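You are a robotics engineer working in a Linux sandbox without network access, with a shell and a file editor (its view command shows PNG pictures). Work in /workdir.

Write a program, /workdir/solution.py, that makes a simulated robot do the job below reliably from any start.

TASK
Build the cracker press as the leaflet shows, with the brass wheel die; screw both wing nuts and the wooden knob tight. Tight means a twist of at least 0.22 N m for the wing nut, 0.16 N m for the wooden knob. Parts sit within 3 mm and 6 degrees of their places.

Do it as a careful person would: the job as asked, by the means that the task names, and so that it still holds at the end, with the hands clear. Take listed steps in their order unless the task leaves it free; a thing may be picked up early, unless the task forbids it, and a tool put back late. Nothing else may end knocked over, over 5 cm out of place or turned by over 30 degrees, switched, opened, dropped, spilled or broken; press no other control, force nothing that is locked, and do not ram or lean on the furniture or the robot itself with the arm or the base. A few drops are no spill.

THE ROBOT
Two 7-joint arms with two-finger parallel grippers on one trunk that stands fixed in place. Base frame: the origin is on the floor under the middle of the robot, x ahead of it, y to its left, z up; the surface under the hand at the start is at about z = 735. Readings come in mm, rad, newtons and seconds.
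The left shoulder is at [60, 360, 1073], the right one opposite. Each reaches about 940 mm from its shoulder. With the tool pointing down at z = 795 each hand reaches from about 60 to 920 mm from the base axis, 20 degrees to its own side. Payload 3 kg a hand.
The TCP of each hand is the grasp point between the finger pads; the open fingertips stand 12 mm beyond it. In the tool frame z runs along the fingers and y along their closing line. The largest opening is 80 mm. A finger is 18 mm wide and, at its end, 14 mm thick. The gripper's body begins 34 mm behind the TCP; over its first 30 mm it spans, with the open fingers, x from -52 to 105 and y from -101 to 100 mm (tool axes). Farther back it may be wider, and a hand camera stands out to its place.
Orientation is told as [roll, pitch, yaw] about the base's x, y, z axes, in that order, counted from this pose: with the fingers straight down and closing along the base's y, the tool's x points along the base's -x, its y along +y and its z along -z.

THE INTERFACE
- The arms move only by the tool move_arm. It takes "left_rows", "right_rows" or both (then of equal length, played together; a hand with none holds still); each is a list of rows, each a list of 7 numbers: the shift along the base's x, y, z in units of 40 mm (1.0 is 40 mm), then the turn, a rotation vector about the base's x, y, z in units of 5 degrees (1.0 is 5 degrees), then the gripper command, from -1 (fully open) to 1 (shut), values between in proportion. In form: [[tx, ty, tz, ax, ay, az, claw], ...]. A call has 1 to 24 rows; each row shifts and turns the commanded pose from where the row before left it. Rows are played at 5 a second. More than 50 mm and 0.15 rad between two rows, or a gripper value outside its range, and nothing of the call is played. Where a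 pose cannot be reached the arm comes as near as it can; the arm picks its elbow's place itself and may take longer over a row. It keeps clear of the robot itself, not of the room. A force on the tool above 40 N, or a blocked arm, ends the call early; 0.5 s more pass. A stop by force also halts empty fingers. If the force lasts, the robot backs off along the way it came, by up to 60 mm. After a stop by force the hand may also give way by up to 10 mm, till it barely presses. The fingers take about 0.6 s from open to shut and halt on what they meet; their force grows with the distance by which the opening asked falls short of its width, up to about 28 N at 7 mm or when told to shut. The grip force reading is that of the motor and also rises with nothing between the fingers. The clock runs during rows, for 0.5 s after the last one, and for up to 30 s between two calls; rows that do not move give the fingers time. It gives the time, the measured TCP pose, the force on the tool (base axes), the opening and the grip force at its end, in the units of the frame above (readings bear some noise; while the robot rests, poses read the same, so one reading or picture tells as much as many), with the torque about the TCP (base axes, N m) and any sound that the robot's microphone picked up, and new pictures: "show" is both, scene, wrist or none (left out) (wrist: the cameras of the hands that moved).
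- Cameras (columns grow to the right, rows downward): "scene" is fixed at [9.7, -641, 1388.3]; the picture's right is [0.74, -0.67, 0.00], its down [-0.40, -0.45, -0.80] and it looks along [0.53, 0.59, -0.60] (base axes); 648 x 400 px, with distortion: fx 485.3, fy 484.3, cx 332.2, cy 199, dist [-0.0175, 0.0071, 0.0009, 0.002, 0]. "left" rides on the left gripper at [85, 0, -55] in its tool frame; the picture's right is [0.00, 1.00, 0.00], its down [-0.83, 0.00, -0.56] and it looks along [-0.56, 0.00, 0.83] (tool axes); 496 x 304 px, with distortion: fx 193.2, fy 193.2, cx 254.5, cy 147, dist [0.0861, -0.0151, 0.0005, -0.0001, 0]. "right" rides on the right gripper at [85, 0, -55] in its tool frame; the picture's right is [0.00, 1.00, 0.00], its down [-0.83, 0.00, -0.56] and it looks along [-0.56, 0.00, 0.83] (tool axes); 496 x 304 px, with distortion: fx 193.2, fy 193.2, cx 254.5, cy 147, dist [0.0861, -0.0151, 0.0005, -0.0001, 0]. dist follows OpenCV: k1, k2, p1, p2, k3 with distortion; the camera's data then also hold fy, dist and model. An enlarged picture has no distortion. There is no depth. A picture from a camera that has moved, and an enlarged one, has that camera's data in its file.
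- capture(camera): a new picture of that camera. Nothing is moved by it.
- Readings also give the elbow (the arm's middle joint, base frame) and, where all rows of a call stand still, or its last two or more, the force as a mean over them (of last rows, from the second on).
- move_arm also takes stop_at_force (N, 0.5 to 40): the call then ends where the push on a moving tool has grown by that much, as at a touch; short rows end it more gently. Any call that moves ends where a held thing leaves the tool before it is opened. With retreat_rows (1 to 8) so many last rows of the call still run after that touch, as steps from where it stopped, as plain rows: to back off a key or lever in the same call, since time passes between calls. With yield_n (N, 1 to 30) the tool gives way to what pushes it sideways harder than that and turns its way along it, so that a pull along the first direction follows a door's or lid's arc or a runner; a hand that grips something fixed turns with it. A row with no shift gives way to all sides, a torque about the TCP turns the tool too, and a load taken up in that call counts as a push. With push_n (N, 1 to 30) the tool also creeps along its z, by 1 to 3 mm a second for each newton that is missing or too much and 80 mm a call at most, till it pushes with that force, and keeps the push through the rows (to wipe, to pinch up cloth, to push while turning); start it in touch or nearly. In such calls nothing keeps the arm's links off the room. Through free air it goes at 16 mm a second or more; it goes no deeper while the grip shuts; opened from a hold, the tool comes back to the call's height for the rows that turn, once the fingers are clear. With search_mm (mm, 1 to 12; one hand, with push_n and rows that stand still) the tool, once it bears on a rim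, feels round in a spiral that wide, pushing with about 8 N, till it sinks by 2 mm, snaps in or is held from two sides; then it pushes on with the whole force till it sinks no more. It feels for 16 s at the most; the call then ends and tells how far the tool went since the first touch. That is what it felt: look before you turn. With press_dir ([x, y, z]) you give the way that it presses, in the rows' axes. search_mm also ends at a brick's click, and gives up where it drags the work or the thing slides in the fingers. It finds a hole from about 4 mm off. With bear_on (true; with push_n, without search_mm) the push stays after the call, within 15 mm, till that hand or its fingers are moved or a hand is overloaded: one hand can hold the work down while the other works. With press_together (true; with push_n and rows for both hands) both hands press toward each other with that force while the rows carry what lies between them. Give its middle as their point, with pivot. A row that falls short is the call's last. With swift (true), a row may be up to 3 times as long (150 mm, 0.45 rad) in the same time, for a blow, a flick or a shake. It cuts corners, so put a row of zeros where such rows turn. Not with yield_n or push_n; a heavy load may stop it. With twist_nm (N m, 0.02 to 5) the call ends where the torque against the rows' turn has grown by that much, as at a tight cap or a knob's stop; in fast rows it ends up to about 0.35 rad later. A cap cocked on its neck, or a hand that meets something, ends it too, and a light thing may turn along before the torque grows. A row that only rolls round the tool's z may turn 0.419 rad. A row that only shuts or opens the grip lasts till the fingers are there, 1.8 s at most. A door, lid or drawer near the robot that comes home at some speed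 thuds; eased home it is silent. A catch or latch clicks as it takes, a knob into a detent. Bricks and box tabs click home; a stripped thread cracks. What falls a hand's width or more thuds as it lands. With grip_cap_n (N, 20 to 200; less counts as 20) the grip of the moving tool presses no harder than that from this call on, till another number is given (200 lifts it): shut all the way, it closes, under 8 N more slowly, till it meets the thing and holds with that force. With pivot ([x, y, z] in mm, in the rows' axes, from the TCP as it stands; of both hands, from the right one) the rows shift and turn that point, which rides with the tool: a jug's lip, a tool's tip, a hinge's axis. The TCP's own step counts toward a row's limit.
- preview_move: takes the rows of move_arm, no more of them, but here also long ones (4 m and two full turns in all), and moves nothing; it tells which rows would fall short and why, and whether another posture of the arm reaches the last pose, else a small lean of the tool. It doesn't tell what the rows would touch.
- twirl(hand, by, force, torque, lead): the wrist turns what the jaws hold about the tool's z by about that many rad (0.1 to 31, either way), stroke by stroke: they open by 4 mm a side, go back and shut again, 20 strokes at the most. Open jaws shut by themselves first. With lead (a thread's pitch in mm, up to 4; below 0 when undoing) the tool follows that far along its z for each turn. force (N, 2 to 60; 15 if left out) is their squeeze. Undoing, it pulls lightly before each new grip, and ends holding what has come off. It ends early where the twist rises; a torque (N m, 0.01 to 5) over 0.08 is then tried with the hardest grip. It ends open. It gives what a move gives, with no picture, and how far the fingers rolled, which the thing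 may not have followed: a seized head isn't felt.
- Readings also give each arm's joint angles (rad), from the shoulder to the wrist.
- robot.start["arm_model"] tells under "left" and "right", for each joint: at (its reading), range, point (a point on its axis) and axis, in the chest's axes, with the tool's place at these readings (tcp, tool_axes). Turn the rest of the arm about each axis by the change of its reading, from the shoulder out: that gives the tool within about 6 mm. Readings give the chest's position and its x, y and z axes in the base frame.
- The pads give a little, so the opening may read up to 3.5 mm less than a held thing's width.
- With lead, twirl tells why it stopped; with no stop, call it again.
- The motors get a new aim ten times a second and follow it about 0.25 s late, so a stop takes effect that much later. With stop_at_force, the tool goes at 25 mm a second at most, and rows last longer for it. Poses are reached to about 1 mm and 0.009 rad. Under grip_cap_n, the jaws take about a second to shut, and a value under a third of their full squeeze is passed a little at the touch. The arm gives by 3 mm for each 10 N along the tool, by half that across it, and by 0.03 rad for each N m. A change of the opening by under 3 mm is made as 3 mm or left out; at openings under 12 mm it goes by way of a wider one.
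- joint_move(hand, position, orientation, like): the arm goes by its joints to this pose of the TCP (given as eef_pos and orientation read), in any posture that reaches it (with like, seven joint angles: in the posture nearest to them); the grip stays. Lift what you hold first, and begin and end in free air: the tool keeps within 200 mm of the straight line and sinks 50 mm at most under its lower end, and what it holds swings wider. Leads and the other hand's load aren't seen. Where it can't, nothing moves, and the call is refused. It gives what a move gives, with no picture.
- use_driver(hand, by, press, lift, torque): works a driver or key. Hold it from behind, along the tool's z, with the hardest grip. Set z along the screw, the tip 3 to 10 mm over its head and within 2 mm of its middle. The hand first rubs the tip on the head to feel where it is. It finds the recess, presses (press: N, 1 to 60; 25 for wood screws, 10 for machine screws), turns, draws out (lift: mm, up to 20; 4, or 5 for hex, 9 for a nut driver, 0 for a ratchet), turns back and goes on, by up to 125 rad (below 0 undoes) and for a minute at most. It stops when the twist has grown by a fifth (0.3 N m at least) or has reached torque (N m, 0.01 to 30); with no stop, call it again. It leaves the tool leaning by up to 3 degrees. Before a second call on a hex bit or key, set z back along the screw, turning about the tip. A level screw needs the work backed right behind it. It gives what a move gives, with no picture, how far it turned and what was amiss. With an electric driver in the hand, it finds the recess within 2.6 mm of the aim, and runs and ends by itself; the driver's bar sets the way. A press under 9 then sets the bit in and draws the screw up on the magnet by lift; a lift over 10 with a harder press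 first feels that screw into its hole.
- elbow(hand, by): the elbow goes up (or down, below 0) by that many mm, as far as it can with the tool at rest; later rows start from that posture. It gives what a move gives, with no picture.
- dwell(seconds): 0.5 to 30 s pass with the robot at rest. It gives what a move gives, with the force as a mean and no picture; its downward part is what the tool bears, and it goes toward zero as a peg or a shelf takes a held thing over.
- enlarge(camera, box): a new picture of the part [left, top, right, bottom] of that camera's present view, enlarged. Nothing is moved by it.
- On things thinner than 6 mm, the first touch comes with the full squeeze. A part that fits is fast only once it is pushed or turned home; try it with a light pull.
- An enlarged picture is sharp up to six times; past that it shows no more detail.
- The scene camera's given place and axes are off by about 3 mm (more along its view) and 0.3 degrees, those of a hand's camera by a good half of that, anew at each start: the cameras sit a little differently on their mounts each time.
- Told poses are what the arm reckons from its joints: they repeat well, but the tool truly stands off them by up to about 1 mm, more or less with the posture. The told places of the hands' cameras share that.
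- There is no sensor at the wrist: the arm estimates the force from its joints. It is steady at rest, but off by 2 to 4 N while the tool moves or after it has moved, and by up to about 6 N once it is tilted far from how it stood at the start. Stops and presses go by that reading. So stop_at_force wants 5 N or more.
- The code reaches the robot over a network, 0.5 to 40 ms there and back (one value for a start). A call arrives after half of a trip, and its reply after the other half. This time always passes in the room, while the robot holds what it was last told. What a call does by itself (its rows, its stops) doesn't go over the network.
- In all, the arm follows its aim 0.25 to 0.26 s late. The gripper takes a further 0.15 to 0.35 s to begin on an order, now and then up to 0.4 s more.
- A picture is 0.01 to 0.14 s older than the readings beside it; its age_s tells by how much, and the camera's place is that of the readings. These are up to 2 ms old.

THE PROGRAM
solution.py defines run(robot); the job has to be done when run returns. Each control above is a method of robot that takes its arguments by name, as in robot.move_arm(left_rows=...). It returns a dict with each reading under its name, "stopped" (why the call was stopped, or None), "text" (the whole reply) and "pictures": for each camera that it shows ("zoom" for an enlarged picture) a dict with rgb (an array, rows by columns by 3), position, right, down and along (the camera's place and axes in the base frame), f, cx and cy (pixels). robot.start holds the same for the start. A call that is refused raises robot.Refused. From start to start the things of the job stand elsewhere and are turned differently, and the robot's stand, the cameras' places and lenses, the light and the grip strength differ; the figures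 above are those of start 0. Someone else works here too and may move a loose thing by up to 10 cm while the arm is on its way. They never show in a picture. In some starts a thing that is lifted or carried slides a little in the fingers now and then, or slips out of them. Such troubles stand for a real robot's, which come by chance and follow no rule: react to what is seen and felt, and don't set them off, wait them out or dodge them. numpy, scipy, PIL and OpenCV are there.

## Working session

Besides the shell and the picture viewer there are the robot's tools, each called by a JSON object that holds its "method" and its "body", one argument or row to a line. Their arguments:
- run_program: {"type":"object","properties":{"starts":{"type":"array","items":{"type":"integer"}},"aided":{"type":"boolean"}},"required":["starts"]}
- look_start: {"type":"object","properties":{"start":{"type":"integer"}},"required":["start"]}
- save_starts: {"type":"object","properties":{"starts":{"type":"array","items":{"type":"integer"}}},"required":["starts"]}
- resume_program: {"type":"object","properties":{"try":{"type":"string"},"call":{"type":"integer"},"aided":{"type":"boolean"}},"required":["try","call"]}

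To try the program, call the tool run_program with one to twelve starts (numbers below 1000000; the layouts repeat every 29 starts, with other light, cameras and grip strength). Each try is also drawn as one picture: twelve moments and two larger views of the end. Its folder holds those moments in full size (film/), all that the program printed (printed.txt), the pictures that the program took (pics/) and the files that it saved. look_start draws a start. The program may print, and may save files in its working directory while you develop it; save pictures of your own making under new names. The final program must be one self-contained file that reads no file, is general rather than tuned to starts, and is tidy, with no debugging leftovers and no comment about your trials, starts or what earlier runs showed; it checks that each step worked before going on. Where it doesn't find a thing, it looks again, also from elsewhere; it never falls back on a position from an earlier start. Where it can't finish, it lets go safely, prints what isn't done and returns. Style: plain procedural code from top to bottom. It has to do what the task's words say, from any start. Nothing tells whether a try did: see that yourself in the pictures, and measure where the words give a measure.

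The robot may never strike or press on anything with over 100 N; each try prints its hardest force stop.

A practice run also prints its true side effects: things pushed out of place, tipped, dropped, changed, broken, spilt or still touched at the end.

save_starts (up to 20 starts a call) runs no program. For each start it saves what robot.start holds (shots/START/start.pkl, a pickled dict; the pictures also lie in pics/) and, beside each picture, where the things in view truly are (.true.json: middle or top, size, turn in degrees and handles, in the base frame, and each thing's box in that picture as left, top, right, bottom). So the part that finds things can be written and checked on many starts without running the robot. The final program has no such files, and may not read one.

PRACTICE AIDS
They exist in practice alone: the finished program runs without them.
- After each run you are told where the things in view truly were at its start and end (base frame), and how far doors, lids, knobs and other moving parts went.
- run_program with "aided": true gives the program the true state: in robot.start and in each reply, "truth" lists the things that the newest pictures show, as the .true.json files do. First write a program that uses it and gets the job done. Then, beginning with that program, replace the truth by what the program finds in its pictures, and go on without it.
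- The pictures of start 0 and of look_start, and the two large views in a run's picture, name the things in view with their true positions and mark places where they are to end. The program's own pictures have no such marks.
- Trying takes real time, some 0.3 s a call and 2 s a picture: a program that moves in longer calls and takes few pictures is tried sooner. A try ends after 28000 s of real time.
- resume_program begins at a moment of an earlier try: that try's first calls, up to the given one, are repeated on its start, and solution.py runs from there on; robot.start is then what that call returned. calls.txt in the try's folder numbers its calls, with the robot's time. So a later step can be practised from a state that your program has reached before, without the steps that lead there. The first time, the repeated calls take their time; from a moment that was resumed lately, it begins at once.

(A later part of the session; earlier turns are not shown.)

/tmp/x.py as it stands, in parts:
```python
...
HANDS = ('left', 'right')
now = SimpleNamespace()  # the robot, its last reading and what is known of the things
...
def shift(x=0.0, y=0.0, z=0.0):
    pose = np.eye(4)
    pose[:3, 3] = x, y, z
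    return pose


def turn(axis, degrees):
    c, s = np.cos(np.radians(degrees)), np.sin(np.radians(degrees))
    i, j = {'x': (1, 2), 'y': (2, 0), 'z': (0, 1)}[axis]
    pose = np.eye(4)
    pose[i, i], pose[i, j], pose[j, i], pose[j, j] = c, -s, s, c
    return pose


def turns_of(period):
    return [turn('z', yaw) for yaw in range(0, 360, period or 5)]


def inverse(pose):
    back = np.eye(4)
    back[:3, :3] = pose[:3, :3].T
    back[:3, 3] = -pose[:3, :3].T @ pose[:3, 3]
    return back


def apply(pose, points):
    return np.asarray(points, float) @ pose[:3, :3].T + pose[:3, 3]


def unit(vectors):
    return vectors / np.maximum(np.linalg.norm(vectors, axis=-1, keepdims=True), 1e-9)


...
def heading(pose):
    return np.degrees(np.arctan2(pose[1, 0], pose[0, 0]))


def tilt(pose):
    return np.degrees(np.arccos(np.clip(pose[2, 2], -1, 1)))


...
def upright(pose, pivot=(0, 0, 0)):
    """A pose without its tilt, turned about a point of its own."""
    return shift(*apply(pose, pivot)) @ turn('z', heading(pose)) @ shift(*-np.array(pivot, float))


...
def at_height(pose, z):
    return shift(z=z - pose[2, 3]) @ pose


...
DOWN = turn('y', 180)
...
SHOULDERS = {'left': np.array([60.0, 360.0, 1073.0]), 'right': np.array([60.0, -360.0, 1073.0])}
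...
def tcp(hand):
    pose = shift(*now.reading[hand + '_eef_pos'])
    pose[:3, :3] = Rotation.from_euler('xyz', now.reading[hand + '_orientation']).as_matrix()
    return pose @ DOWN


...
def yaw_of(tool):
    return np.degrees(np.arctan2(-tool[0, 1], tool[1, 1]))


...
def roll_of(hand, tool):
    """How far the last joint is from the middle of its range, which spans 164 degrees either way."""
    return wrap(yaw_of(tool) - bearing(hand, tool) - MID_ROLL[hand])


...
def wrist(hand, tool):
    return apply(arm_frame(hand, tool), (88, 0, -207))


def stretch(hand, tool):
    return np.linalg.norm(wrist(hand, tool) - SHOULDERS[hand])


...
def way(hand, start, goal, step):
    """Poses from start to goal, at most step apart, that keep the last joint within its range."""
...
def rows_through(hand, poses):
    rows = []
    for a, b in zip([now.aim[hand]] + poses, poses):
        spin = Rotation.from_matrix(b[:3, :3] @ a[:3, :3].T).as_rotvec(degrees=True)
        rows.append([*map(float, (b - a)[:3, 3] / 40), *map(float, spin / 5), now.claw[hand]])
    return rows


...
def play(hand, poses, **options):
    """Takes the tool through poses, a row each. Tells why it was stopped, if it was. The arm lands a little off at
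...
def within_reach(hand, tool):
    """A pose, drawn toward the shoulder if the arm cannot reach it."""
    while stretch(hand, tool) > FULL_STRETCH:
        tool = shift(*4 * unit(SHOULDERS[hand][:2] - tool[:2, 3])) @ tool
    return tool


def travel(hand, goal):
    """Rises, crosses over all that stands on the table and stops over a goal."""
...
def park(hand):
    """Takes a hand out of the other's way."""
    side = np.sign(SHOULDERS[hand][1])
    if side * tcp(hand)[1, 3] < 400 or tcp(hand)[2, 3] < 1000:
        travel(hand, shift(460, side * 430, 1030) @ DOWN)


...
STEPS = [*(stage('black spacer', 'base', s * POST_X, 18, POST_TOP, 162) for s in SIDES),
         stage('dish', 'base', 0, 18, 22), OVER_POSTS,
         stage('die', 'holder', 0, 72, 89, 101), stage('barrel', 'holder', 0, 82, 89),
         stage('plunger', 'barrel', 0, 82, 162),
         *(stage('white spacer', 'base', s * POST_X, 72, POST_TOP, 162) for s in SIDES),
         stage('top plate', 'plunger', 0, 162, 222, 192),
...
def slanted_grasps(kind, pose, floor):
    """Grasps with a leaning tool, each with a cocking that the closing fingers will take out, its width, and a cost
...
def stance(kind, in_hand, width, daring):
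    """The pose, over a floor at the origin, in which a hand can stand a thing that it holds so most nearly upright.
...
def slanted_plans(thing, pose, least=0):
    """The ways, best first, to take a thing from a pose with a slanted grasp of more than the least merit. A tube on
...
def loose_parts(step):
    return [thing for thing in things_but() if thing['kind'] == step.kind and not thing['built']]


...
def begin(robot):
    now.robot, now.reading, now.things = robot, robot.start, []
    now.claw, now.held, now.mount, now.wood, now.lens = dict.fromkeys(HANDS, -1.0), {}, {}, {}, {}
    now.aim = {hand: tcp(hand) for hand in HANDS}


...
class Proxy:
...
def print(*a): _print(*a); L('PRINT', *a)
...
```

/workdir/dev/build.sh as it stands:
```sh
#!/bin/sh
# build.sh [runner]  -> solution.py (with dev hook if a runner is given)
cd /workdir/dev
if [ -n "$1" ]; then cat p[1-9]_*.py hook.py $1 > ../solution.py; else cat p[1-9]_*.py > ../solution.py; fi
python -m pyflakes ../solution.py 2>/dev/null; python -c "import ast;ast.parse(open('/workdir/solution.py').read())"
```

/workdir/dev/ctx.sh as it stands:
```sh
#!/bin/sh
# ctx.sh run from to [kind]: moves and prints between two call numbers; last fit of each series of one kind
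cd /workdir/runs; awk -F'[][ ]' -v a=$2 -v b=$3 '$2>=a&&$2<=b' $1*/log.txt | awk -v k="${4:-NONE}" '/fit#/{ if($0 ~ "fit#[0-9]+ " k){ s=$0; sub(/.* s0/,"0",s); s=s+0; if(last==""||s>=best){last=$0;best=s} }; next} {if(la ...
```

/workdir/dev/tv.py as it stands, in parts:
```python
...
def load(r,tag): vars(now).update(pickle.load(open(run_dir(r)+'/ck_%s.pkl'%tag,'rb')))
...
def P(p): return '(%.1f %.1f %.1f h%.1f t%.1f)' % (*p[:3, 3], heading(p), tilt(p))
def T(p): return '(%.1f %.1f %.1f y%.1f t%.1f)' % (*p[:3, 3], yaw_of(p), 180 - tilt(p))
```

```bash
cd /workdir/runs; for f in 03[2-7]*/log.txt; do n=$(grep -n "checkpoint stock" $f | cut -d: -f1); m=$(grep -n "checkpoint base" $f | cut -d: -f1); [ -n "$n" ] && [ -n "$m" ] && [ $((m-n)) -gt 3 ] && { echo $f; sed -n "$n,${m}p" $f | grep " mv " | tail -6 | head -4 | cut -c1-130; }; done; python3 - <<'E'
import pickle,glob
f=sorted(glob.glob('/workdir/shots/*/start.pkl'))[0]
s=pickle.load(open(f,'rb')); print(s['arm_model'])
E
```

```text
033_start31/log.txt
[25 60s]    mv r 9 (700.9 -72.0 765.4 y18.5 t0.1) w10.2 F [-1.9 -2.8  4.8] Mz0.07 q7 10 {'stop_at_force': 7.0}  
[26 61s]    mv r 2 (700.9 -72.1 765.4 y18.5 t0.1) w9.9 F [ 0.1 -1.7  1.1] Mz0.09 q7 10   
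[27 66s]    mv r 1 (700.8 -71.9 765.5 y18.7 t0.1) w27.5 F [-1.2 -0.4  0.3] Mz0.30 q7 10   
[28 70s]    mv r 15 (651.6 -43.2 765.7 y18.1 t0.6) w27.2 F [ 8.7 -6.7  1.1] Mz0.05 q7 15   
034_start33/log.txt
[25 64s]    mv r 9 (648.2 78.6 765.1 y139.3 t0.1) w10.0 F [-0.1  0.1  1.6] Mz0.11 q7 -90 {'stop_at_force': 7.0}  
[26 65s]    mv r 2 (648.2 78.6 765.2 y139.2 t0.2) w10.2 F [ 1.2  0.8 -1.3] Mz0.10 q7 -90   
[27 70s]    mv r 1 (647.9 79.6 765.3 y139.1 t0.3) w27.5 F [ 1.2  2.5 -1.5] Mz-0.04 q7 -90   
[28 72s]    mv r 4 (640.1 70.4 765.4 y139.2 t0.3) w27.5 F [ 7.8  7.1 -3. ] Mz-0.05 q7 -89   
034_start36/log.txt
[21 51s]    mv l 11 (459.8 430.0 1029.7 y-0.0 t0.2) w79.9 F [-0.4 -2.5  0. ] Mz0.01 q7 -6   
[22 55s]    mv r 14 (678.2 -112.8 953.8 y89.3 t0.2) w10.5 F [ 1.3 -2.2  2.7] Mz-0.14 q7 -60   
[24 59s]    mv r 17 (678.5 -113.6 780.0 y89.3 t0.2) w10.5 F [ 1.2 -1.6  1.5] Mz-0.04 q7 -56   
[25 62s]    mv r 9 (680.5 -111.3 769.8 y89.3 t0.7) w10.5 F [ 0.1 -1.1  0.9] Mz-0.24 q7 -56 {'stop_at_force': 7.0}  
034_start44/log.txt
[41 105s]    mv r 9 (737.3 -4.7 765.6 y54.5 t0.2) w10.0 F [0.1 0.3 1.3] Mz0.15 q7 -21 {'stop_at_force': 7.0} STOP the force on the
[42 106s]    mv r 2 (737.4 -4.6 765.6 y54.5 t0.2) w10.0 F [0.4 0.8 0.8] Mz0.15 q7 -21   
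[43 112s]    mv r 1 (737.9 -5.5 766.9 y54.3 t0.3) w27.4 F [ 2.7 -0.6  0.3] Mz0.09 q7 -21   
[44 114s]    mv r 11 (697.1 -6.9 768.4 y54.3 t0.6) w27.4 F [13.  -2.5  3.3] Mz-0.15 q7 -17   
037_start60/log.txt
[25 60s]    mv r 9 (700.1 -72.0 765.3 y18.4 t0.0) w9.9 F [-1.8 -1.4  5.3] Mz0.09 q7 10 {'stop_at_force': 7.0}  
[26 61s]    mv r 2 (700.1 -72.0 765.3 y18.4 t0.0) w9.9 F [-0.7 -1.   3.2] Mz0.08 q7 10   
[27 62s]    mv r 1 (700.1 -72.0 766.2 y18.0 t0.1) w15.8 F [ 0.7 -0.2  1.9] Mz-0.04 q7 10  STOP the force on the tool passed its li
[28 65s]    mv r 14 (654.8 -36.7 765.8 y17.6 t0.3) w27.3 F [ 9.6 -6.2 -1.2] Mz0.02 q7 16   
037_start62/log.txt
[25 62s]    mv r 9 (649.9 79.1 765.3 y139.5 t0.1) w9.7 F [-1.7 -2.1  6.1] Mz0.28 q7 -91 {'stop_at_force': 7.0}  
[26 63s]    mv r 2 (649.4 78.7 765.3 y139.5 t0.0) w9.2 F [1.1 0.1 2.7] Mz0.27 q7 -91   
[27 68s]    mv r 1 (649.3 78.9 765.6 y139.6 t0.1) w27.3 F [ 0.1 -0.3  3.6] Mz0.16 q7 -91   
[28 70s]    mv r 4 (641.7 71.6 765.5 y139.8 t0.3) w27.4 F [7.5 7.7 0.2] Mz0.23 q7 -90   
037_start69/log.txt
[25 63s]    mv l 9 (730.7 2.3 765.2 y-130.0 t0.0) w9.2 F [-2.4  0.1  1.4] Mz0.22 q7 -92 {'stop_at_force': 7.0}  
[26 64s]    mv l 2 (730.6 2.3 765.2 y-130.0 t0.0) w8.9 F [-1.9 -0.5 -1. ] Mz0.21 q7 -92   
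[27 69s]    mv l 1 (730.6 2.1 765.5 y-129.9 t0.0) w27.4 F [-1.4 -1.6 -0.2] Mz0.37 q7 -92   
[28 72s]    mv l 13 (679.1 -9.0 765.4 y-129.8 t0.6) w27.4 F [ 8.   1.  -1.8] Mz0.20 q7 -86   
{'left': {'at': [0.28955, -0.01763, 0.09861, 2.17102, 0.00209, 0.98768, 0.38781], 'range': [[-2.86234, 2.86234], [-1.72788, 1.72788], [-2.86234, 2.86234], [0.10472, 3.03687], [-2.86234, 2.86234], [-0.57596, 3.12414], [-3.64774, 2.07694]], 'point': [[60.0, 360.0, 0.0], [60.0, 360.0, 0.0], [54.7, 361.6, 316.0], [131.0, 330.4, 317.4], [469.9, 192.0, 175.0], [469.9, 192.0, 175.0], [551.4, 158.8, 68.0]], 'axis': [[0.0, 0.0, -1.0], [0.2855, 0.9584, 0.0], [0.0169, -0.005, -0.9998], [0.3785, 0.9256, 0.0017], [-0.7732, 0.3152, 0.5503], [0.3774, 0.926, -0.0001], [-0.0003, 0.0002, 1.0]], 'slides': [False, False, False, False, False, False, False], 'tcp': [551.4, 158.8, -32.0], 'tool_axes': [[-1.0, -0.0008, -0.0003], [-0.0008, 1.0, -0.0002], [0.0003, -0.0002, -1.0]]}, 'right': {'at': [0.09617, -0.27821, 0.08971, 2.32408, 0.02775, 1.09415, 0.17069], 'range': [[-2.86234, 2.86234], [-1.72788, 1.72788], [-2.86234, 2.86234], [0.10472, 3.03687], [-2.86234, 2.86234], [-0.57596, 3.12414], [-3.64774, 2.07694]], 'point': [[60.0, -360.0, 0.0], [60.0, -360.0, 0.0], [-26.4, -368.3, 303.8], [51.5, -353.4, 326.4], [424.8, -287.1, 223.8], [424.8, -287.1, 223.8], [511.6, -272.2, 116.8]], 'axis': [[0.0, 0.0, 1.0], [-0.0959, 0.9954, 0.0], [-0.2734, -0.0264, 0.9615], [-0.1814, 0.9831, -0.0246], [0.8761, 0.1501, -0.4582], [-0.1689, 0.9856, 0.0], [0.0006, 0.0001, -1.0]], 'slides': [False, False, False, False, False, False, False], 'tcp': [511.7, -272.2, 16.8], 'tool_axes': [[-1.0, 0.001, -0.0006], [0.001, 1.0, 0.0001], [0.0006, 0.0001, -1.0]]}}
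```

```bash
cd /workdir/dev; cat tv.py | head -40; cat mc2.py; cat mc3.py | head -60; ./ctx.sh 037_start66 465 500 NONE 200 | grep -v "find nut\|look_at_seat" | head -40
```

```text
import pickle,glob,json,time,sys
from PIL import Image
for _f in sorted(glob.glob('/workdir/dev/p[1-9]_*.py')): exec(compile(open(_f).read(),_f,'exec'))
def tool(pos,ori):
    T=shift(*pos); T[:3,:3]=Rotation.from_euler('xyz',ori).as_matrix(); return T@DOWN
def campose(p):
    T=shift(*p['position']); T[:3,:3]=Rotation.from_matrix(np.array([p['right'],p['down'],p['along']]).T).as_matrix(); return T
NOM=shift(85,0,-55); NOM[:3,:3]=Rotation.from_matrix(np.array([[0,1,0],[-.8265,0,-.563],[-.563,0,.8265]]).T).as_matrix()
def draw(view,items,s=2,crop=None):
    im=cv2.resize(np.clip(view['rgb']*130,0,255).astype(np.uint8),None,fx=s,fy=s,interpolation=cv2.INTER_CUBIC)
    for model,pose,*o in items:
        e=seen_outline(model,pose,view,o[0] if o else [])
        for u,v in project(view,apply(pose,e[:,:3]))[0]: cv2.circle(im,(int(round((u+.5)*s-.5)),int(round((v+.5)*s-.5))),1 if s>1 else 0,(0,255,0),-1)
    if crop: im=im[crop[1]*s:crop[3]*s,crop[0]*s:crop[2]*s]
    return im
def grid(ims,cols,out='/workdir/dev/m.png'):
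    h=max(i.shape[0] for i in ims); w=max(i.shape[1] for i in ims); rows=(len(ims)+cols-1)//cols
    W=np.zeros((h*rows,w*cols,3),np.uint8)
    for k,i in enumerate(ims): W[(k//cols)*h:(k//cols)*h+i.shape[0],(k%cols)*w:(k%cols)*w+i.shape[1]]=i
    Image.fromarray(W).save(out)
def logs(): 
    for d in sorted(glob.glob('/workdir/runs/010_*')+glob.glob('/workdir/runs/009_*')):
        log,tr=pickle.load(open(d+'/log.pkl','rb')); yield int(d.split('start')[1]),log,tr

NAMES={'press base':'base','steel drip dish':'dish','short black spacer':'black spacer','long white spacer':'white spacer','die holder':'holder','red top plate':'top plate','brass wheel die':'die','steel ribbon die':'spare die','press barrel':'barrel','plunger':'plunger','blue stop ring':'ring','wing nut':'nut','wooden knob':'knob','press parts tray':'left tray','press fittings tray':'right tray'}
def views_of(log):
    mount={};wood={}
    for h in HANDS:
        e=[e for e in log if e['hand']==h and e['tag']=='wide0'][0]; wood[h]=np.median(e['pic']['rgb'],(0,1))
        e=[e for e in log if e['hand']==h and e['tag']=='fingers'][0]
        P,sc=fit(finger_shape(e['w']),np.eye(4),[make_view(e['pic'],NOM,[],wood[h])],[3,3,3,0,0,0],4); mount[h]=inverse(P)@NOM
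    out=[]
    for e in log:
        if e['tag'].startswith('wide'):
            T=tool(e['pos'],e['ori']); out.append(make_view(e['pic'],T@mount[e['hand']],placed(fingers(e['w']),T),wood[e['hand']]))
    return out
def true_pose(t):
    return shift(t['centre'][0],t['centre'][1],t['centre'][2]-t['size'][2]/2)@turn('z',t['yaw'])
np.set_printoptions(precision=2,suppress=True,linewidth=200)
def run_dir(r): return glob.glob('/workdir/runs/%s*'%r)[0]
from tv import *
import sys,copy
def solve(step,t):
    log=[]
    for n in range(7):
        if plan_grasp(t,step,t['pose'])[1]: return True,log
        p=plan_shift(t,step)
        if p:
            t['pose']=p.pose
            pose=plan_put(p.hand,t,inverse(p.grasp),p.width,step)[1]; t['pose']=at_rest(pose); log.append(round(tilt(pose)))
        else:
            c=time.process_time(); p=plan_shove(t,step)
            if not p: return False,log+['none %.0fs'%(time.process_time()-c)]
            t['pose']=shift(*p[2]-6*unit(p[2]))@t['pose']; log.append('shove %s lean%.0f %.0fs'%(p[2][:2].round(),180-tilt(p[1]),time.process_time()-c))
    return False,log
if __name__=='__main__':
  bad=[]
  for n,(s,k,idx,st,mode,log) in enumerate(pickle.load(open(sys.argv[1],'rb'))):
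    now.things=copy.deepcopy(st); now.held={}; t=now.things[idx]; c=middle(t['kind'],t['pose']); tl=tilt(t['pose'])
    ok,lg=solve(STEPS[k],t); print(n,s,t['kind'],'t%d'%tl,c.round(),mode,ok,lg,flush=True)
    if not ok: bad.append((s,k,idx,st,mode,lg))
  pickle.dump(bad,open(sys.argv[1].replace('bad','worse'),'wb'))
"""drops along the true carry paths"""
from mc2 import *
import collections
rng=np.random.default_rng(int(sys.argv[1])); N=int(sys.argv[2]); only=sys.argv[3:]
def scenario():
    f=rng.choice(sorted(glob.glob('stock/*.pkl'))); now.things=pickle.load(open(f,'rb')); now.held={}
    for t in now.things: t.setdefault('lost',False); t.setdefault('misses',0)
    base=named('base')
    if overreach(base['pose'])>0: set_pose(base,shift(*base_stride())@base['pose'])
    while True:
        k=rng.integers(14)
        if not only or STEPS[k].kind.split()[0] in only: break
    for step in STEPS[:k]:
        t=loose_parts(step)[0]; t['pose']=seat_of(step,step.seat); t['built']=True
    step=STEPS[k]; t=loose_parts(step)[0]; kind=t['kind']
    for _ in range(3):
        _,hand,grasp=plan_grasp(t,step,t['pose'])
        if hand: break
        if not solve(step,t)[0]: return scenario()
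    if not hand: return scenario()
    t['in hand']=inverse(grasp); now.held={hand:t}
    spin=best_turn(hand,t,step,t['in hand'])[1]; st=[s@t['in hand'] for s in stations(hand,step,spin)]; now.held={}
    path=[t['pose']]+st+[seat_of(step,900)@spin]
    tree=cKDTree(obstacles(t)); low=obstacles(t); low=low[low[:,2]<TABLE+30]; ltree=cKDTree(low[:,:2])
    for _ in range(200):
        u=rng.choice([rng.uniform(0,1),rng.uniform(0.8,1.3),rng.uniform(1,3)]); i=int(u); a=blend(path[i],path[i+1],u-i)
        flat=kind in('top plate','holder','die')
        c=a[:2,3]+rng.normal(0,12 if flat else 35,2)
        lean=LYING[kind] if kind in LYING and kind not in('die','dish') and rng.random()<(.3 if kind=='ring' else .7) else 0
        yaw=heading(a)+rng.normal(0,8) if flat else rng.uniform(0,360)
        p=shift(*c)@turn('z',yaw)@resting(kind,lean,floor_at((*c,TABLE)))
        pts=apply(p,SHAPES[kind]['skin']); loc=apply(inverse(base['pose']),pts)
        if (np.abs(loc[:,:2])<(86,56)).all(1).any(): continue
        if flat:
            d,j=ltree.query(pts[:,:2],k=6); h=low[j[d<3],2].max(initial=0)
            if h>p[2,3]: p=at_height(p,h+1.5)
            if tree.query(apply(p,SHAPES[kind]['skin']))[0].min()>1.4: t['pose']=p; return f[6:-4],k,step,t,round(u,1)
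        elif tree.query(pts)[0].min()>3.6 and len({float(floor_at(q)) for q in pts[::20]})==1: t['pose']=p; return f[6:-4],k,step,t,round(u,1)
    return scenario()
R=collections.defaultdict(list); bad=[]
for n in range(N):
    s,k,step,t,mode=scenario(); st=copy.deepcopy(now.things); idx=[o is t for o in now.things].index(True); lying=tilt(t['pose'])>45; p0=t['pose']
    ok,log=solve(step,t); R[step.kind,lying].append(ok)
    print(n,s,step.kind,P(p0),'rel',(inverse(named('base')['pose'])@p0)[:2,3].round(),'u',mode,ok,log,flush=True)
    if not ok: bad.append((s,k,idx,st,mode,log)); pickle.dump(bad,open('bad%s.pkl'%sys.argv[1],'wb'))
for k in sorted(R): print(k,'%d/%d'%(sum(R[k]),len(R[k])),end='; ')
[465 1032s]    mv l 6 (590.1 76.2 796.2 y-45.0 t0.1) w24.5 q7 -6   
[465 1032s] plan_put left -> ((6.0), '(635.0 223.8 743.0 h90.0 t14.0)') cpu 1.4
[465 1032s] plan_shift -> ('left', '(-0.0 7.1 17.7 y-90.0 t44.0)', 37, True) cpu 1.7
[466 1038s]    mv l 21 (580.5 69.0 938.5 y-134.6 t45.5) w49.6 q7 -52   
[468 1042s]    mv l 11 (585.3 64.8 790.4 y-126.2 t45.5) w49.6 q7 -37   
[470 1044s]    mv l 3 (585.7 62.4 781.5 y-125.6 t44.3) w49.6 q7 -32   
[470 1044s] PRINT nut: the left hand was stopped: the pose is out of its reach
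[470 1044s] PRINT NOT DONE 11
[470 1044s] ==== checkpoint fail real 2118
[471 1050s]    mv l 24 (466.8 412.4 1017.4 y-9.5 t5.4) w49.6 q7 -20   
[471 1050s] PRINT withdrawing the left hand: the left hand was stopped: the pose is out of its reach
```

```bash
cd /workdir/dev; cat > ik.py <<'E'
from tv import *
from scipy.optimize import least_squares
AM=pickle.load(open(sorted(glob.glob('/workdir/shots/*/start.pkl'))[0],'rb'))['arm_model']
def fk(hand,q,all=False):
    m=AM[hand]; M=np.eye(4); pts=[]
    for a,p,ax,x in zip(m['at'],m['point'],m['axis'],q):
        pts.append(apply(M,p)+(0,0,1073))
        R=np.eye(4); R[:3,:3]=Rotation.from_rotvec(np.array(ax)*(x-a)).as_matrix(); M=M@shift(*p)@R@shift(*-np.array(p))
    t=shift(*m['tcp']); t[:3,:3]=np.array(m['tool_axes']).T
    t=shift(z=1073)@M@t
    return (t,pts) if all else t
def ik(hand,goal,q0=None,w=0.0):
    m=AM[hand]; lo,hi=np.array(m['range']).T; q0=np.array(m['at']) if q0 is None else np.clip(q0,lo+1e-3,hi-1e-3)
    def res(q):
        t=fk(hand,q); return np.r_[(t-goal)[:3,3],200*Rotation.from_matrix(t[:3,:3]@goal[:3,:3].T).as_rotvec(),w*(q-q0)]
    r=least_squares(res,q0,bounds=(lo,hi)); return r.x,np.linalg.norm(r.fun[:6])
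if __name__=='__main__':
    st=pickle.load(open('/workdir/runs/037_start66/ck_10.pkl','rb')); vars(now).update(st); now.held={}
    step=STEPS[11]; t=loose_parts(step)[0]
    t['pose']=shift(573.6,-197.7,749.2)@turn('z',87.2)@turn('x',89.1)
    p=slanted_plans(t,t['pose']); p=[x for x in p if x.stands_up and abs(180-tilt(x.grasp)-64)<1][0]; print(p.hand,T(p.grasp),T(p.pose@p.grasp))
    pose=shift(660,198.8,743.3)
    s=stance('nut',inverse(p.grasp),37,.8); poses=[shift(660,198.8,741)@sp@s for sp in turns_of(15)]; pose=min(poses,key=lambda x:abs(heading(x)-60.7)); print(P(pose))
    goal=shift(z=60)@pose@p.grasp; start=shift(z=30)@p.pose@p.grasp; print(T(goal),roll_of('right',goal),stretch('right',goal))
    q=None
    for x in [start]+way('right',start,goal,40):
        x=within_reach('right',at_height(x,983)); q,e=ik('right',x,q,1.0); print(T(x),round(stretch('right',x)),round(roll_of('right',x)),np.degrees(q).round(),round(e,1))
E
python3 ik.py
```

```text
right (0.0 7.0 12.3 y90.0 t64.0) (585.7 -198.3 756.4 y177.2 t25.1)
(660.0 198.8 745.0 h60.0 t14.0)
(656.6 200.7 818.6 y150.0 t50.0) 61.77732771515633 710.556746237255
(585.7 -198.3 983.0 y177.2 t25.1) 569 115 [ -11.   22.   29.  103.   -2.   81. -158.] 0.0
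(592.2 -162.0 983.0 y174.7 t18.3) 558 109 [  -9.   21.   30.  105.   -2.   73. -153.] 0.0
(598.6 -125.7 983.0 y172.3 t11.4) 551 104 [  -6.   20.   30.  107.   -4.   66. -146.] 0.0
(605.1 -89.5 983.0 y169.8 t4.6) 548 98 [  -2.   20.   30.  108.   -8.   59. -138.] 0.0
(611.5 -53.2 983.0 y167.3 t2.2) 549 93 [   3.   21.   29.  107.  -14.   53. -129.] 0.0
(618.0 -16.9 983.0 y164.8 t9.0) 556 88 [   9.   23.   26.  105.  -22.   50. -118.] 0.0
(624.4 19.4 983.0 y162.4 t15.9) 568 83 [  16.   25.   23.  102.  -30.   49. -107.] 0.0
(630.9 55.6 983.0 y159.9 t22.7) 585 79 [ 23.  29.  20.  96. -39.  51. -97.] 0.0
(637.3 91.9 983.0 y157.4 t29.5) 607 74 [ 30.  33.  17.  89. -46.  54. -89.] 0.0
(643.8 128.2 983.0 y154.9 t36.3) 634 70 [ 36.  39.  14.  80. -52.  60. -82.] 0.0
(650.2 164.5 983.0 y152.5 t43.2) 666 66 [ 43.  47.  10.  68. -56.  67. -79.] 0.0
(656.6 200.7 983.0 y150.0 t50.0) 701 62 [ 50.  59.   7.  50. -58.  75. -79.] 0.0
```

```bash
cd /workdir/dev; grep " mv r " ../runs/037_start66/log.txt | awk -F'[][ ]' '$2>330 && $2<423' | cut -c1-130 | tail -32; cat > r4.py <<'E'
def show(h, tag):
    r = now.reading; print(tag, T(tcp(h)), np.degrees(r[h + '_joint angles']).round(), np.round(r[h + '_elbow']))
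def run(robot):
    begin(Proxy(robot)); h = 'right'
    park('left'); park('right'); show(h, 'park')
    st = pickle.load(open('/workdir/runs/037_start66/ck_10.pkl', 'rb')); things = st['things']
    lying = shift(573.6, -197.7, 749.2) @ turn('z', 87.2) @ turn('x', 89.1)
    grasp = [g for g, c, w, k in slanted_grasps('nut', lying, 741) if w == 37 and abs(180 - tilt(g) - 64) < 1 and yaw_of(g) > 0][0]
    start = at_height(lying @ grasp, 983)
    s = stance('nut', inverse(grasp), 37, .8)
    for yaw in (60, 75, 90):
        travel(h, start); show(h, 'start')
        pose = min([shift(660, 198.8, 741) @ sp @ s for sp in turns_of(15)], key=lambda x: abs(heading(x) - yaw))
        goal = at_height(pose @ grasp, 983)
        poses = [within_reach(h, p) for p in way(h, start, goal, 40)]
        print(robot.preview_move(right_rows=rows_through(h, poses))['text'][:900])
        for p in poses:
            print(play(h, [p]), T(p)); show(h, '   ')
        print(now.reading['text'][:500])
        park(h); show(h, 'park')
E
./build.sh r4.py
```

```text
[412 791s]    mv r 24 (577.5 -218.8 914.8 y165.4 t22.7) w50.0 F [ 0.8 -1.4  1.3] Mz-0.06 q7 -125   
[413 792s]    mv r 3 (587.2 -200.6 914.6 y179.6 t24.6) w50.0 F [ 0.9 -0.7  1.5] Mz0.06 q7 -136   
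[415 795s]    mv r 9 (587.5 -197.5 796.1 y176.9 t25.0) w50.0 F [ 1.5  0.  -0.7] Mz0.06 q7 -133   
[417 799s]    mv r 3 (586.8 -198.1 775.3 y177.0 t24.8) w50.0 F [ 2.5  0.  -0.5] Mz0.07 q7 -133   
[418 801s]    mv r 4 (586.7 -198.2 757.4 y177.0 t24.8) w50.0 F [ 2.3 -0.5  0.4] Mz-0.06 q7 -133 {'stop_at_force': 7.0}  
[419 802s]    mv r 1 (586.6 -198.2 757.3 y177.0 t24.8) w34.7 F [ 2.2 -0.3  0.4] Mz-0.04 q7 -133   
[420 804s]    mv r 4 (586.5 -198.0 787.0 y177.0 t24.8) w34.7 F [ 1.2 -0.1  1.4] Mz-0.01 q7 -133 {'stop_at_force': 25}  
[422 825s]    mv r 19 (633.4 67.4 982.8 y171.5 t24.1) w34.3 F [ 0.7 -0.2 -0.4] Mz0.03 q7 -93   
```

{"method": "run_program", "body": {
  "starts": [66]
}}

```text
start 66: the program crashed; ended at 12 s after 6 calls; force stops 0; side effects: none; picture: runs/038_start66/film.png
truly, at the start (base frame, mm): press base middle [677.0, 8.0, 830.0], turned -103.0 degrees; steel drip dish middle [626.0, 199.0, 750.0], turned -91.0 degrees; short black spacer middle [730.0, 424.0, 758.0], turned 5.0 degrees; long white spacer middle [755.0, 187.0, 786.0], turned -91.0 degrees; short black spacer middle [685.0, 202.0, 764.0], turned 19.0 degrees; long white spacer middle [815.0, 186.0, 786.0], turned -91.0 degrees; die holder middle [692.0, 308.0, 761.0], turned -91.0 degrees; red top plate middle [800.0, 281.0, 755.0], turned -55.0 degrees; brass wheel die middle [667.0, -252.0, 752.0], turned -84.0 degrees; press barrel middle [758.0, -167.0, 781.0], turned -84.0 degrees; plunger middle [738.0, -278.0, 811.0], turned -95.0 degrees; blue stop ring middle [627.0, -328.0, 748.0], turned 99.0 degrees; wing nut middle [557.0, -202.0, 749.0], turned 121.0 degrees; wing nut middle [565.0, -294.0, 749.0], turned -109.0 degrees; wooden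 knob middle [725.0, -352.0, 761.0], turned -24.0 degrees; steel ribbon die middle [659.0, -174.0, 752.0], turned -84.0 degrees
truly, at the end (base frame, mm): press base middle [677.0, 8.0, 830.0], turned -103.0 degrees; steel drip dish middle [626.0, 199.0, 750.0], turned -91.0 degrees; short black spacer middle [730.0, 424.0, 758.0], turned 5.0 degrees; long white spacer middle [755.0, 187.0, 786.0], turned -91.0 degrees; short black spacer middle [685.0, 202.0, 764.0], turned 19.0 degrees; long white spacer middle [815.0, 186.0, 786.0], turned -91.0 degrees; die holder middle [692.0, 308.0, 761.0], turned -91.0 degrees; red top plate middle [800.0, 281.0, 755.0], turned -55.0 degrees; brass wheel die middle [667.0, -252.0, 752.0], turned -84.0 degrees; press barrel middle [758.0, -167.0, 781.0], turned -84.0 degrees; plunger middle [738.0, -278.0, 811.0], turned -95.0 degrees; wing nut middle [557.0, -202.0, 749.0], turned 121.0 degrees; wing nut middle [565.0, -294.0, 749.0], turned -109.0 degrees; press parts tray middle [712.0, 273.0, 747.0], turned -91.0 degrees; steel ribbon die middle [659.0, -174.0, 752.0], turned -84.0 degrees
park (459.3 -429.7 1029.7 y0.0 t0.2) [ -1. -22.  -9. 148.  -4.  54.  -7.] [  16. -373. 1396.]
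start (587.6 -199.1 1175.7 y177.3 t152.9) [ 138.  -84. -107.   95.   69.  121.  -64.] [ 347. -515. 1082.]
right hand would fall short: row 3, 4, 5, 6, 7, 8, 9, 10, 11, 12, 13, 14, 15, 16, 17 (row 3: joint 1, 2 at its end (1 is at the shoulder); short by 20.0 mm and 0.122 rad; another posture of the arm reaches the last pose)
Traceback (most recent call last):
  File "solution.py", line 1874, in run
    print(play(h, [p]), T(p)); show(h, '   ')
          ~~~~^^^^^^^^
  File "solution.py", line 754, in play
    now.reading = now.robot.move_arm(**{hand + '_rows': rows}, **options)
                  ~~~~~~~~~~~~~~~~~~^^^^^^^^^^^^^^^^^^^^^^^^^^^^^^^^^^^^^
  File "solution.py", line 1812, in g
    r = f(**kw); DEV.calls += 1
Refused: row 1 steps farther than a row can; nothing moved
```

```bash
cd /workdir/dev; sed -i 's/< 1 and yaw_of(g) > 0\]/< 1 and yaw_of(g) > 0 and tilt(lying @ g) > 120]/' r4.py; sed -i 's/^    for yaw in (60, 75, 90):/    print(T(start)); assert tilt(start) > 120\n    for yaw in (60, 75, 90):/' r4.py; sed -i 's/print(play(h, \[p\]), T(p)); show(h, .   .)/stopped = play(h, [p]); print(stopped, T(p)); show(h, "   ")\n            if stopped: break/' r4.py; cat r4.py | tail -12; ./build.sh r4.py
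```

```text
    print(T(start)); assert tilt(start) > 120
    for yaw in (60, 75, 90):
        travel(h, start); show(h, 'start')
        pose = min([shift(660, 198.8, 741) @ sp @ s for sp in turns_of(15)], key=lambda x: abs(heading(x) - yaw))
        goal = at_height(pose @ grasp, 983)
        poses = [within_reach(h, p) for p in way(h, start, goal, 40)]
        print(robot.preview_move(right_rows=rows_through(h, poses))['text'][:900])
        for p in poses:
            stopped = play(h, [p]); print(stopped, T(p)); show(h, "   ")
            if stopped: break
        print(now.reading['text'][:500])
        park(h); show(h, 'park')
```

{"method": "run_program", "body": {
  "starts": [66],
  "aided": true
}}

```text
start 66: the program ran to its end; ended at 74 s after 49 calls; force stops 0; side effects: none; picture: runs/039_start66/film.png
truly, at the start (base frame, mm): press base middle [677.0, 8.0, 830.0], turned -103.0 degrees; steel drip dish middle [626.0, 199.0, 750.0], turned -91.0 degrees; short black spacer middle [730.0, 424.0, 758.0], turned 5.0 degrees; long white spacer middle [755.0, 187.0, 786.0], turned -91.0 degrees; short black spacer middle [685.0, 202.0, 764.0], turned 19.0 degrees; long white spacer middle [815.0, 186.0, 786.0], turned -91.0 degrees; die holder middle [692.0, 308.0, 761.0], turned -91.0 degrees; red top plate middle [800.0, 281.0, 755.0], turned -55.0 degrees; brass wheel die middle [667.0, -252.0, 752.0], turned -84.0 degrees; press barrel middle [758.0, -167.0, 781.0], turned -84.0 degrees; plunger middle [738.0, -278.0, 811.0], turned -95.0 degrees; blue stop ring middle [627.0, -328.0, 748.0], turned 99.0 degrees; wing nut middle [557.0, -202.0, 749.0], turned 121.0 degrees; wing nut middle [565.0, -294.0,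 749.0], turned -109.0 degrees; wooden knob middle [725.0, -352.0, 761.0], turned -24.0 degrees; steel ribbon die middle [659.0, -174.0, 752.0], turned -84.0 degrees
truly, at the end (base frame, mm): press base middle [677.0, 8.0, 830.0], turned -103.0 degrees; steel drip dish middle [626.0, 199.0, 750.0], turned -91.0 degrees; short black spacer middle [730.0, 424.0, 758.0], turned 5.0 degrees; long white spacer middle [755.0, 187.0, 786.0], turned -91.0 degrees; short black spacer middle [685.0, 202.0, 764.0], turned 19.0 degrees; long white spacer middle [815.0, 186.0, 786.0], turned -91.0 degrees; die holder middle [692.0, 308.0, 761.0], turned -91.0 degrees; red top plate middle [800.0, 281.0, 755.0], turned -55.0 degrees; brass wheel die middle [667.0, -252.0, 752.0], turned -84.0 degrees; press barrel middle [758.0, -167.0, 781.0], turned -84.0 degrees; plunger middle [738.0, -278.0, 811.0], turned -95.0 degrees; blue stop ring middle [627.0, -328.0, 748.0], turned 99.0 degrees; wing nut middle [557.0, -202.0, 749.0], turned 121.0 degrees; wing nut middle [565.0, -294.0, 749.0], turned -109.0 degrees; wooden knob middle [725.0, -352.0, 761.0], turned -24.0 degrees; press fittings tray middle [687.0, -250.0, 741.0], turned -84.0 degrees
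rientation: [0.002, 0.876, 2.883]
right_ft_force: [0.3, 0.2, 0.0]
right_moment: [-0.21, -0.04, 0.06]
right_gripper_width: 79.9
right_finger_force: 0.
park (460.1 -429.2 1029.8 y0.1 t0.2) [ 101.   50. -117.  144.   46.   72.  -46.] [  91. -130. 1303.]
start (584.8 -198.9 982.8 y177.3 t25.1) [  59.   29.  -52.  102.   26.   87. -179.] [ 218. -223. 1324.]
every row is in reach
None (592.1 -162.2 983.0 y177.5 t18.3)
    (592.1 -162.9 982.8 y177.2 t18.2) [  63.   27.  -52.  104.   26.   79. -175.] [ 203. -219. 1330.]
None (598.5 -126.1 983.0 y177.7 t11.4)
    (598.0 -125.7 982.5 y177.6 t11.4) [  69.   27.  -52.  106.   26.   71. -172.] [ 190. -210. 1332.]
None (604.9 -90.0 983.0 y178.0 t4.6)
    (604.4 -90.5 983.5 y178.0 t4.8) [  72.   27.  -52.  107.   25.   63. -169.] [ 180. -203. 1333.]
None (611.3 -53.9 983.0 y178.2 t2.2)
    (611.1 -54.4 983.0 y178.3 t2.3) [  76.   28.  -53.  107.   26.   56. -166.] [ 169. -188. 1328.]
None (617.7 -17.8 983.0 y178.5 t9.0)
    (618.1 -17.7 983.4 y178.7 t9.2) [  79.   30.  -52.  107.   25.   48. -162.] [ 162. -174. 1321.]
None (624.1 18.3 983.0 y178.7 t15.9)
    (625.0 17.3 983.4 y178.5 t15.8) [  83.   34.  -53.  105.   25.   43. -158.] [ 154. -153. 1308.]
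None (630.5 54.4 983.0 y179.0 t22.7)
    (631.6 53.8 983.1 y178.9 t22.7) [  84.   38.  -53.  103.   23.   36. -153.] [ 149. -136. 1293.]
None (636.9 90.5 983.0 y179.2 t29.5)
    (636.8 91.2 983.2 y179.2 t29.5) [  87.   44.  -55.  100.   24.   32. -150.] [ 139. -111. 1269.]
None (643.3 126.6 983.0 y179.5 t36.3)
    (643.7 126.1 983.0 y179.4 t36.4) [  89.   49.  -56.   95.   22.   28. -144.] [ 135.  -92. 1244.]
None (649.7 162.7 983.0 y179.7 t43.2)
    (649.5 163.4 982.3 y179.8 t42.9) [  90.   57.  -58.   90.   23.   26. -139.] [ 132.  -73. 1210.]
None (656.1 198.8 983.0 y180.0 t50.0)
    (656.0 199.1 982.5 y179.8 t49.9) [  90.   64.  -62.   83.   20.   25. -131.] [ 133.  -58. 1175.]
clock: 67.7
left_eef_pos: [459.8, 429.8, 1030.2]
left_orientation: [0.0, 0.0, 0.0]
left_ft_force: [-1.1, 0.1, -1.1]
left_moment: [0.02, -0.18, -0.01]
left_gripper_width: 79.9
left_finger_force: 0.0
left_joint angles: [-0.038, -0.386, -0.131, 2.583, -0.061, 0.941, -0.124]
left_elbow: [17.1, 369.0, 1397.1]
right_eef_pos: [656.0, 199.1, 982.5]
right_orientation: [-0.003, 0.871, 3.136]
right_ft_force: [-1.3, 0.0, -2.4]
right_moment: [0.03, -0.4, 0.17]
right_gripper_width: 79.9
right_finger_force: 0.
park (459.8 -431.2 1030.0 y0.0 t0.2) [  97.   56. -115.  144.   50.   76.  -50.] [ 105. -112. 1281.]
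```

```bash
cd /workdir/runs; grep -v "^left_\|^right_\|^None" 039_start66/printed.txt | cut -c1-420
```

```text
park (459.5 -430.1 1030.5 y-0.0 t0.0) [ -1. -22.  -9. 148.  -4.  54.  -7.] [  16. -373. 1396.]
(585.7 -198.3 983.0 y177.2 t25.1)
start (585.5 -197.0 982.1 y177.2 t25.1) [  20.   20.   -6.  103.    9.   82. -167.] [ 236. -304. 1342.]
right hand would fall short: row 11 (row 11: the arm would meet the other arm; short by 5.0 mm and 0.017 rad; no clear posture reaches the last pose from here; it does with the tool turned by [0.14, -0.087, 0.192] rad about the base axes)
    (591.5 -161.4 983.7 y174.8 t18.3) [  23.   18.   -5.  105.    9.   74. -161.] [ 225. -298. 1348.]
    (597.9 -125.7 983.6 y171.9 t11.6) [  26.   17.   -4.  107.    7.   66. -154.] [ 218. -290. 1350.]
    (605.2 -89.1 982.4 y169.9 t4.6) [  29.   17.   -3.  108.    5.   58. -147.] [ 214. -281. 1350.]
    (611.7 -52.5 982.8 y167.4 t2.2) [  32.   18.   -3.  108.   -0.   52. -138.] [ 213. -268. 1347.]
    (617.3 -16.8 983.0 y164.8 t8.8) [  37.   20.   -4.  106.   -7.   48. -128.] [ 214. -253. 1340.]
    (624.5 19.7 983.0 y162.3 t15.8) [  41.   23.   -6.  103.  -14.   46. -117.] [ 216. -233. 1330.]
    (630.7 55.2 983.4 y159.7 t22.6) [  48.   28.  -10.   98.  -21.   46. -107.] [ 216. -207. 1316.]
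    (638.8 90.0 983.4 y157.4 t29.9) [ 53.  32. -13.  91. -28.  47. -97.] [ 217. -181. 1296.]
    (646.2 126.1 984.7 y154.5 t36.1) [ 57.  39. -16.  82. -31.  52. -91.] [ 219. -152. 1268.]
    (649.4 165.2 981.7 y152.5 t43.0) [ 61.  47. -17.  70. -35.  58. -85.] [ 221. -123. 1230.]
    (656.2 196.3 982.2 y150.6 t49.0) [ 62.  57. -19.  54. -36.  67. -85.] [ 228. -100. 1178.]
clock: 21.1
park (459.5 -430.3 1030.0 y-0.3 t0.5) [ 30. -28. -39. 147. -20.  57.   6.] [   9. -450. 1383.]
start (584.9 -197.5 983.0 y177.4 t25.0) [  56.   27.  -47.  102.   24.   86. -178.] [ 220. -233. 1328.]
every row is in reach
    (591.4 -161.8 982.8 y175.9 t18.3) [  59.   25.  -47.  104.   24.   78. -173.] [ 206. -231. 1335.]
    (597.8 -125.2 983.4 y175.0 t11.4) [  65.   25.  -48.  106.   24.   70. -168.] [ 193. -221. 1337.]
    (605.2 -90.3 982.3 y173.9 t5.1) [  68.   25.  -47.  107.   23.   63. -163.] [ 185. -212. 1336.]
    (610.8 -53.3 983.3 y172.8 t2.2) [  73.   26.  -48.  107.   22.   55. -158.] [ 174. -198. 1332.]
    (618.6 -18.1 982.3 y171.8 t9.0) [  76.   29.  -48.  106.   20.   48. -152.] [ 169. -181. 1324.]
    (625.0 17.3 983.4 y170.2 t15.7) [  80.   33.  -50.  104.   19.   44. -146.] [ 160. -159. 1310.]
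    (629.8 56.0 982.8 y169.5 t22.8) [  83.   37.  -51.  101.   16.   39. -139.] [ 152. -136. 1292.]
    (636.5 91.3 982.9 y168.5 t29.6) [  86.   44.  -54.   97.   16.   37. -133.] [ 143. -110. 1266.]
    (643.1 128.1 982.9 y167.0 t36.4) [  88.   51.  -56.   90.   13.   37. -125.] [ 140.  -88. 1235.]
    (650.9 162.8 983.7 y166.1 t43.3) [  88.   59.  -59.   83.   12.   38. -119.] [ 140.  -70. 1200.]
    (656.1 200.3 983.0 y165.1 t50.2) [  87.   67.  -62.   73.    9.   41. -111.] [ 148.  -59. 1163.]
clock: 44.3
park (460.1 -429.2 1029.8 y0.1 t0.2) [ 101.   50. -117.  144.   46.   72.  -46.] [  91. -130. 1303.]
start (584.8 -198.9 982.8 y177.3 t25.1) [  59.   29.  -52.  102.   26.   87. -179.] [ 218. -223. 1324.]
every row is in reach
    (592.1 -162.9 982.8 y177.2 t18.2) [  63.   27.  -52.  104.   26.   79. -175.] [ 203. -219. 1330.]
    (598.0 -125.7 982.5 y177.6 t11.4) [  69.   27.  -52.  106.   26.   71. -172.] [ 190. -210. 1332.]
    (604.4 -90.5 983.5 y178.0 t4.8) [  72.   27.  -52.  107.   25.   63. -169.] [ 180. -203. 1333.]
    (611.1 -54.4 983.0 y178.3 t2.3) [  76.   28.  -53.  107.   26.   56. -166.] [ 169. -188. 1328.]
    (618.1 -17.7 983.4 y178.7 t9.2) [  79.   30.  -52.  107.   25.   48. -162.] [ 162. -174. 1321.]
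    (625.0 17.3 983.4 y178.5 t15.8) [  83.   34.  -53.  105.   25.   43. -158.] [ 154. -153. 1308.]
    (631.6 53.8 983.1 y178.9 t22.7) [  84.   38.  -53.  103.   23.   36. -153.] [ 149. -136. 1293.]
    (636.8 91.2 983.2 y179.2 t29.5) [  87.   44.  -55.  100.   24.   32. -150.] [ 139. -111. 1269.]
    (643.7 126.1 983.0 y179.4 t36.4) [  89.   49.  -56.   95.   22.   28. -144.] [ 135.  -92. 1244.]
    (649.5 163.4 982.3 y179.8 t42.9) [  90.   57.  -58.   90.   23.   26. -139.] [ 132.  -73. 1210.]
    (656.0 199.1 982.5 y179.8 t49.9) [  90.   64.  -62.   83.   20.   25. -131.] [ 133.  -58. 1175.]
clock: 67.7
park (459.8 -431.2 1030.0 y0.0 t0.2) [  97.   56. -115.  144.   50.   76.  -50.] [ 105. -112. 1281.]
```

```bash
cd /workdir/dev; cat > r4.py <<'E'
def show(h, tag):
    r = now.reading; e = np.array(r[h + '_elbow']) - SHOULDERS[h]; w = unit((wrist(h, tcp(h)) - SHOULDERS[h])[:2])
    print(tag, h, T(tcp(h)), np.degrees(r[h + '_joint angles']).round(), np.round(r[h + '_elbow']), 'off %.0f' % (w[0] * e[1] - w[1] * e[0]), r['clock'])
def lift(h):
    now.reading = now.robot.elbow(hand=h, by=150); print(now.reading['text'].split('clock:')[0][:200]); show(h, 'lifted')
def run(robot):
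    begin(Proxy(robot)); h = 'right'
    park('left'); park('right'); show(h, 'park')
    lying = shift(573.6, -197.7, 749.2) @ turn('z', 87.2) @ turn('x', 89.1)
    grasp = [g for g, c, w, k in slanted_grasps('nut', lying, 741) if w == 37 and abs(180 - tilt(g) - 64) < 1 and yaw_of(g) > 0 and tilt(lying @ g) > 120][0]
    start = at_height(lying @ grasp, 983)
    s = stance('nut', inverse(grasp), 37, .8)
    for yaw in (60, 75):
        travel(h, start); show(h, 'start')
        pose = min([shift(660, 198.8, 741) @ sp @ s for sp in turns_of(15)], key=lambda x: abs(heading(x) - yaw))
        travel(h, at_height(pose @ grasp, 983)); show(h, 'goal')
        park(h); show(h, 'park')
    h = 'left'
    lying = shift(592.3, 81.3, 743.3) @ turn('z', -38) @ turn('x', 90)
    gs = [g for g, c, w, k in slanted_grasps('nut', lying, 735) if w == 37 and abs(180 - tilt(g) - 44) < 1 and yaw_of(g) < 0 and tilt(lying @ g) > 120]
    tool = lying @ gs[0]; print(T(tool), roll_of(h, tool), stretch(h, tool), wrist(h, tool))
    for again in range(2):
        travel(h, at_height(upright(DOWN @ DOWN) @ shift(590, 76) @ turn('z', -45) @ DOWN, 980)); show(h, 'over')
        travel(h, at_height(tool, 970)); show(h, 'lean')
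        print(robot.preview_move(left_rows=rows_through(h, way(h, now.aim[h], tool, 12)))['text'][:900])
        lift('right'); lift('left')
        print(robot.preview_move(left_rows=rows_through(h, way(h, now.aim[h], tool, 12)))['text'][:900])
    park('left'); show('left', 'park'); lift('left')
    for h, side in zip(HANDS, (1, -1)):
        for x, y in ((400, 520), (330, 580)):
            travel(h, shift(x, side * y, 1030) @ DOWN); show(h, 'far park')
    now.robot.move_arm(left_rows=[[0] * 6 + [-1]], show='scene')
E
./build.sh r4.py; cd ../runs; grep -h " mv . [0-9]* (4[56][0-9].[0-9] -\?4[23][0-9].[0-9] 10[23]" 03[3457]*/log.txt | sed 's/.* mv \(.\).*q7 \([-0-9]*\).*/\1 \2/' | sort | uniq -c | sort -k2,2 -k3n | awk '{printf "%s:%s×%s  ", $2,$3,$1}'
```

```text
l:-39×1  l:-37×1  l:-29×1  l:-27×1  l:-25×1  l:-23×2  l:-20×2  l:-18×2  l:-17×1  l:-16×4  l:-14×3  l:-13×6  l:-12×7  l:-10×7  l:-9×5  l:-8×9  l:-7×9  l:-6×6  l:-5×8  l:-4×2  l:-3×8  l:-2×1  l:-0×2  l:1×3  l:3×1  l:6×1  l:8×2  l:11×2  l:13×1  l:14×3  l:19×1  l:20×1  r:-26×1  r:-25×1  r:-22×3  r:-21×1  r:-20×2  r:-18×1  r:-16×3  r:-15×3  r:-14×3  r:-13×5  r:-12×9  r:-11×7  r:-10×10  r:-9×2  r:-8×16  r:-7×15  r:-6×7  r:-3×2  r:1×1  r:2×1  r:3×3  r:4×1  r:8×1  r:9×1  r:10×1  r:12×3  r:13×1  r:14×1  r:15×4  r:16×1  r:18×2  r:19×1  r:37×1  r:38×1  
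```

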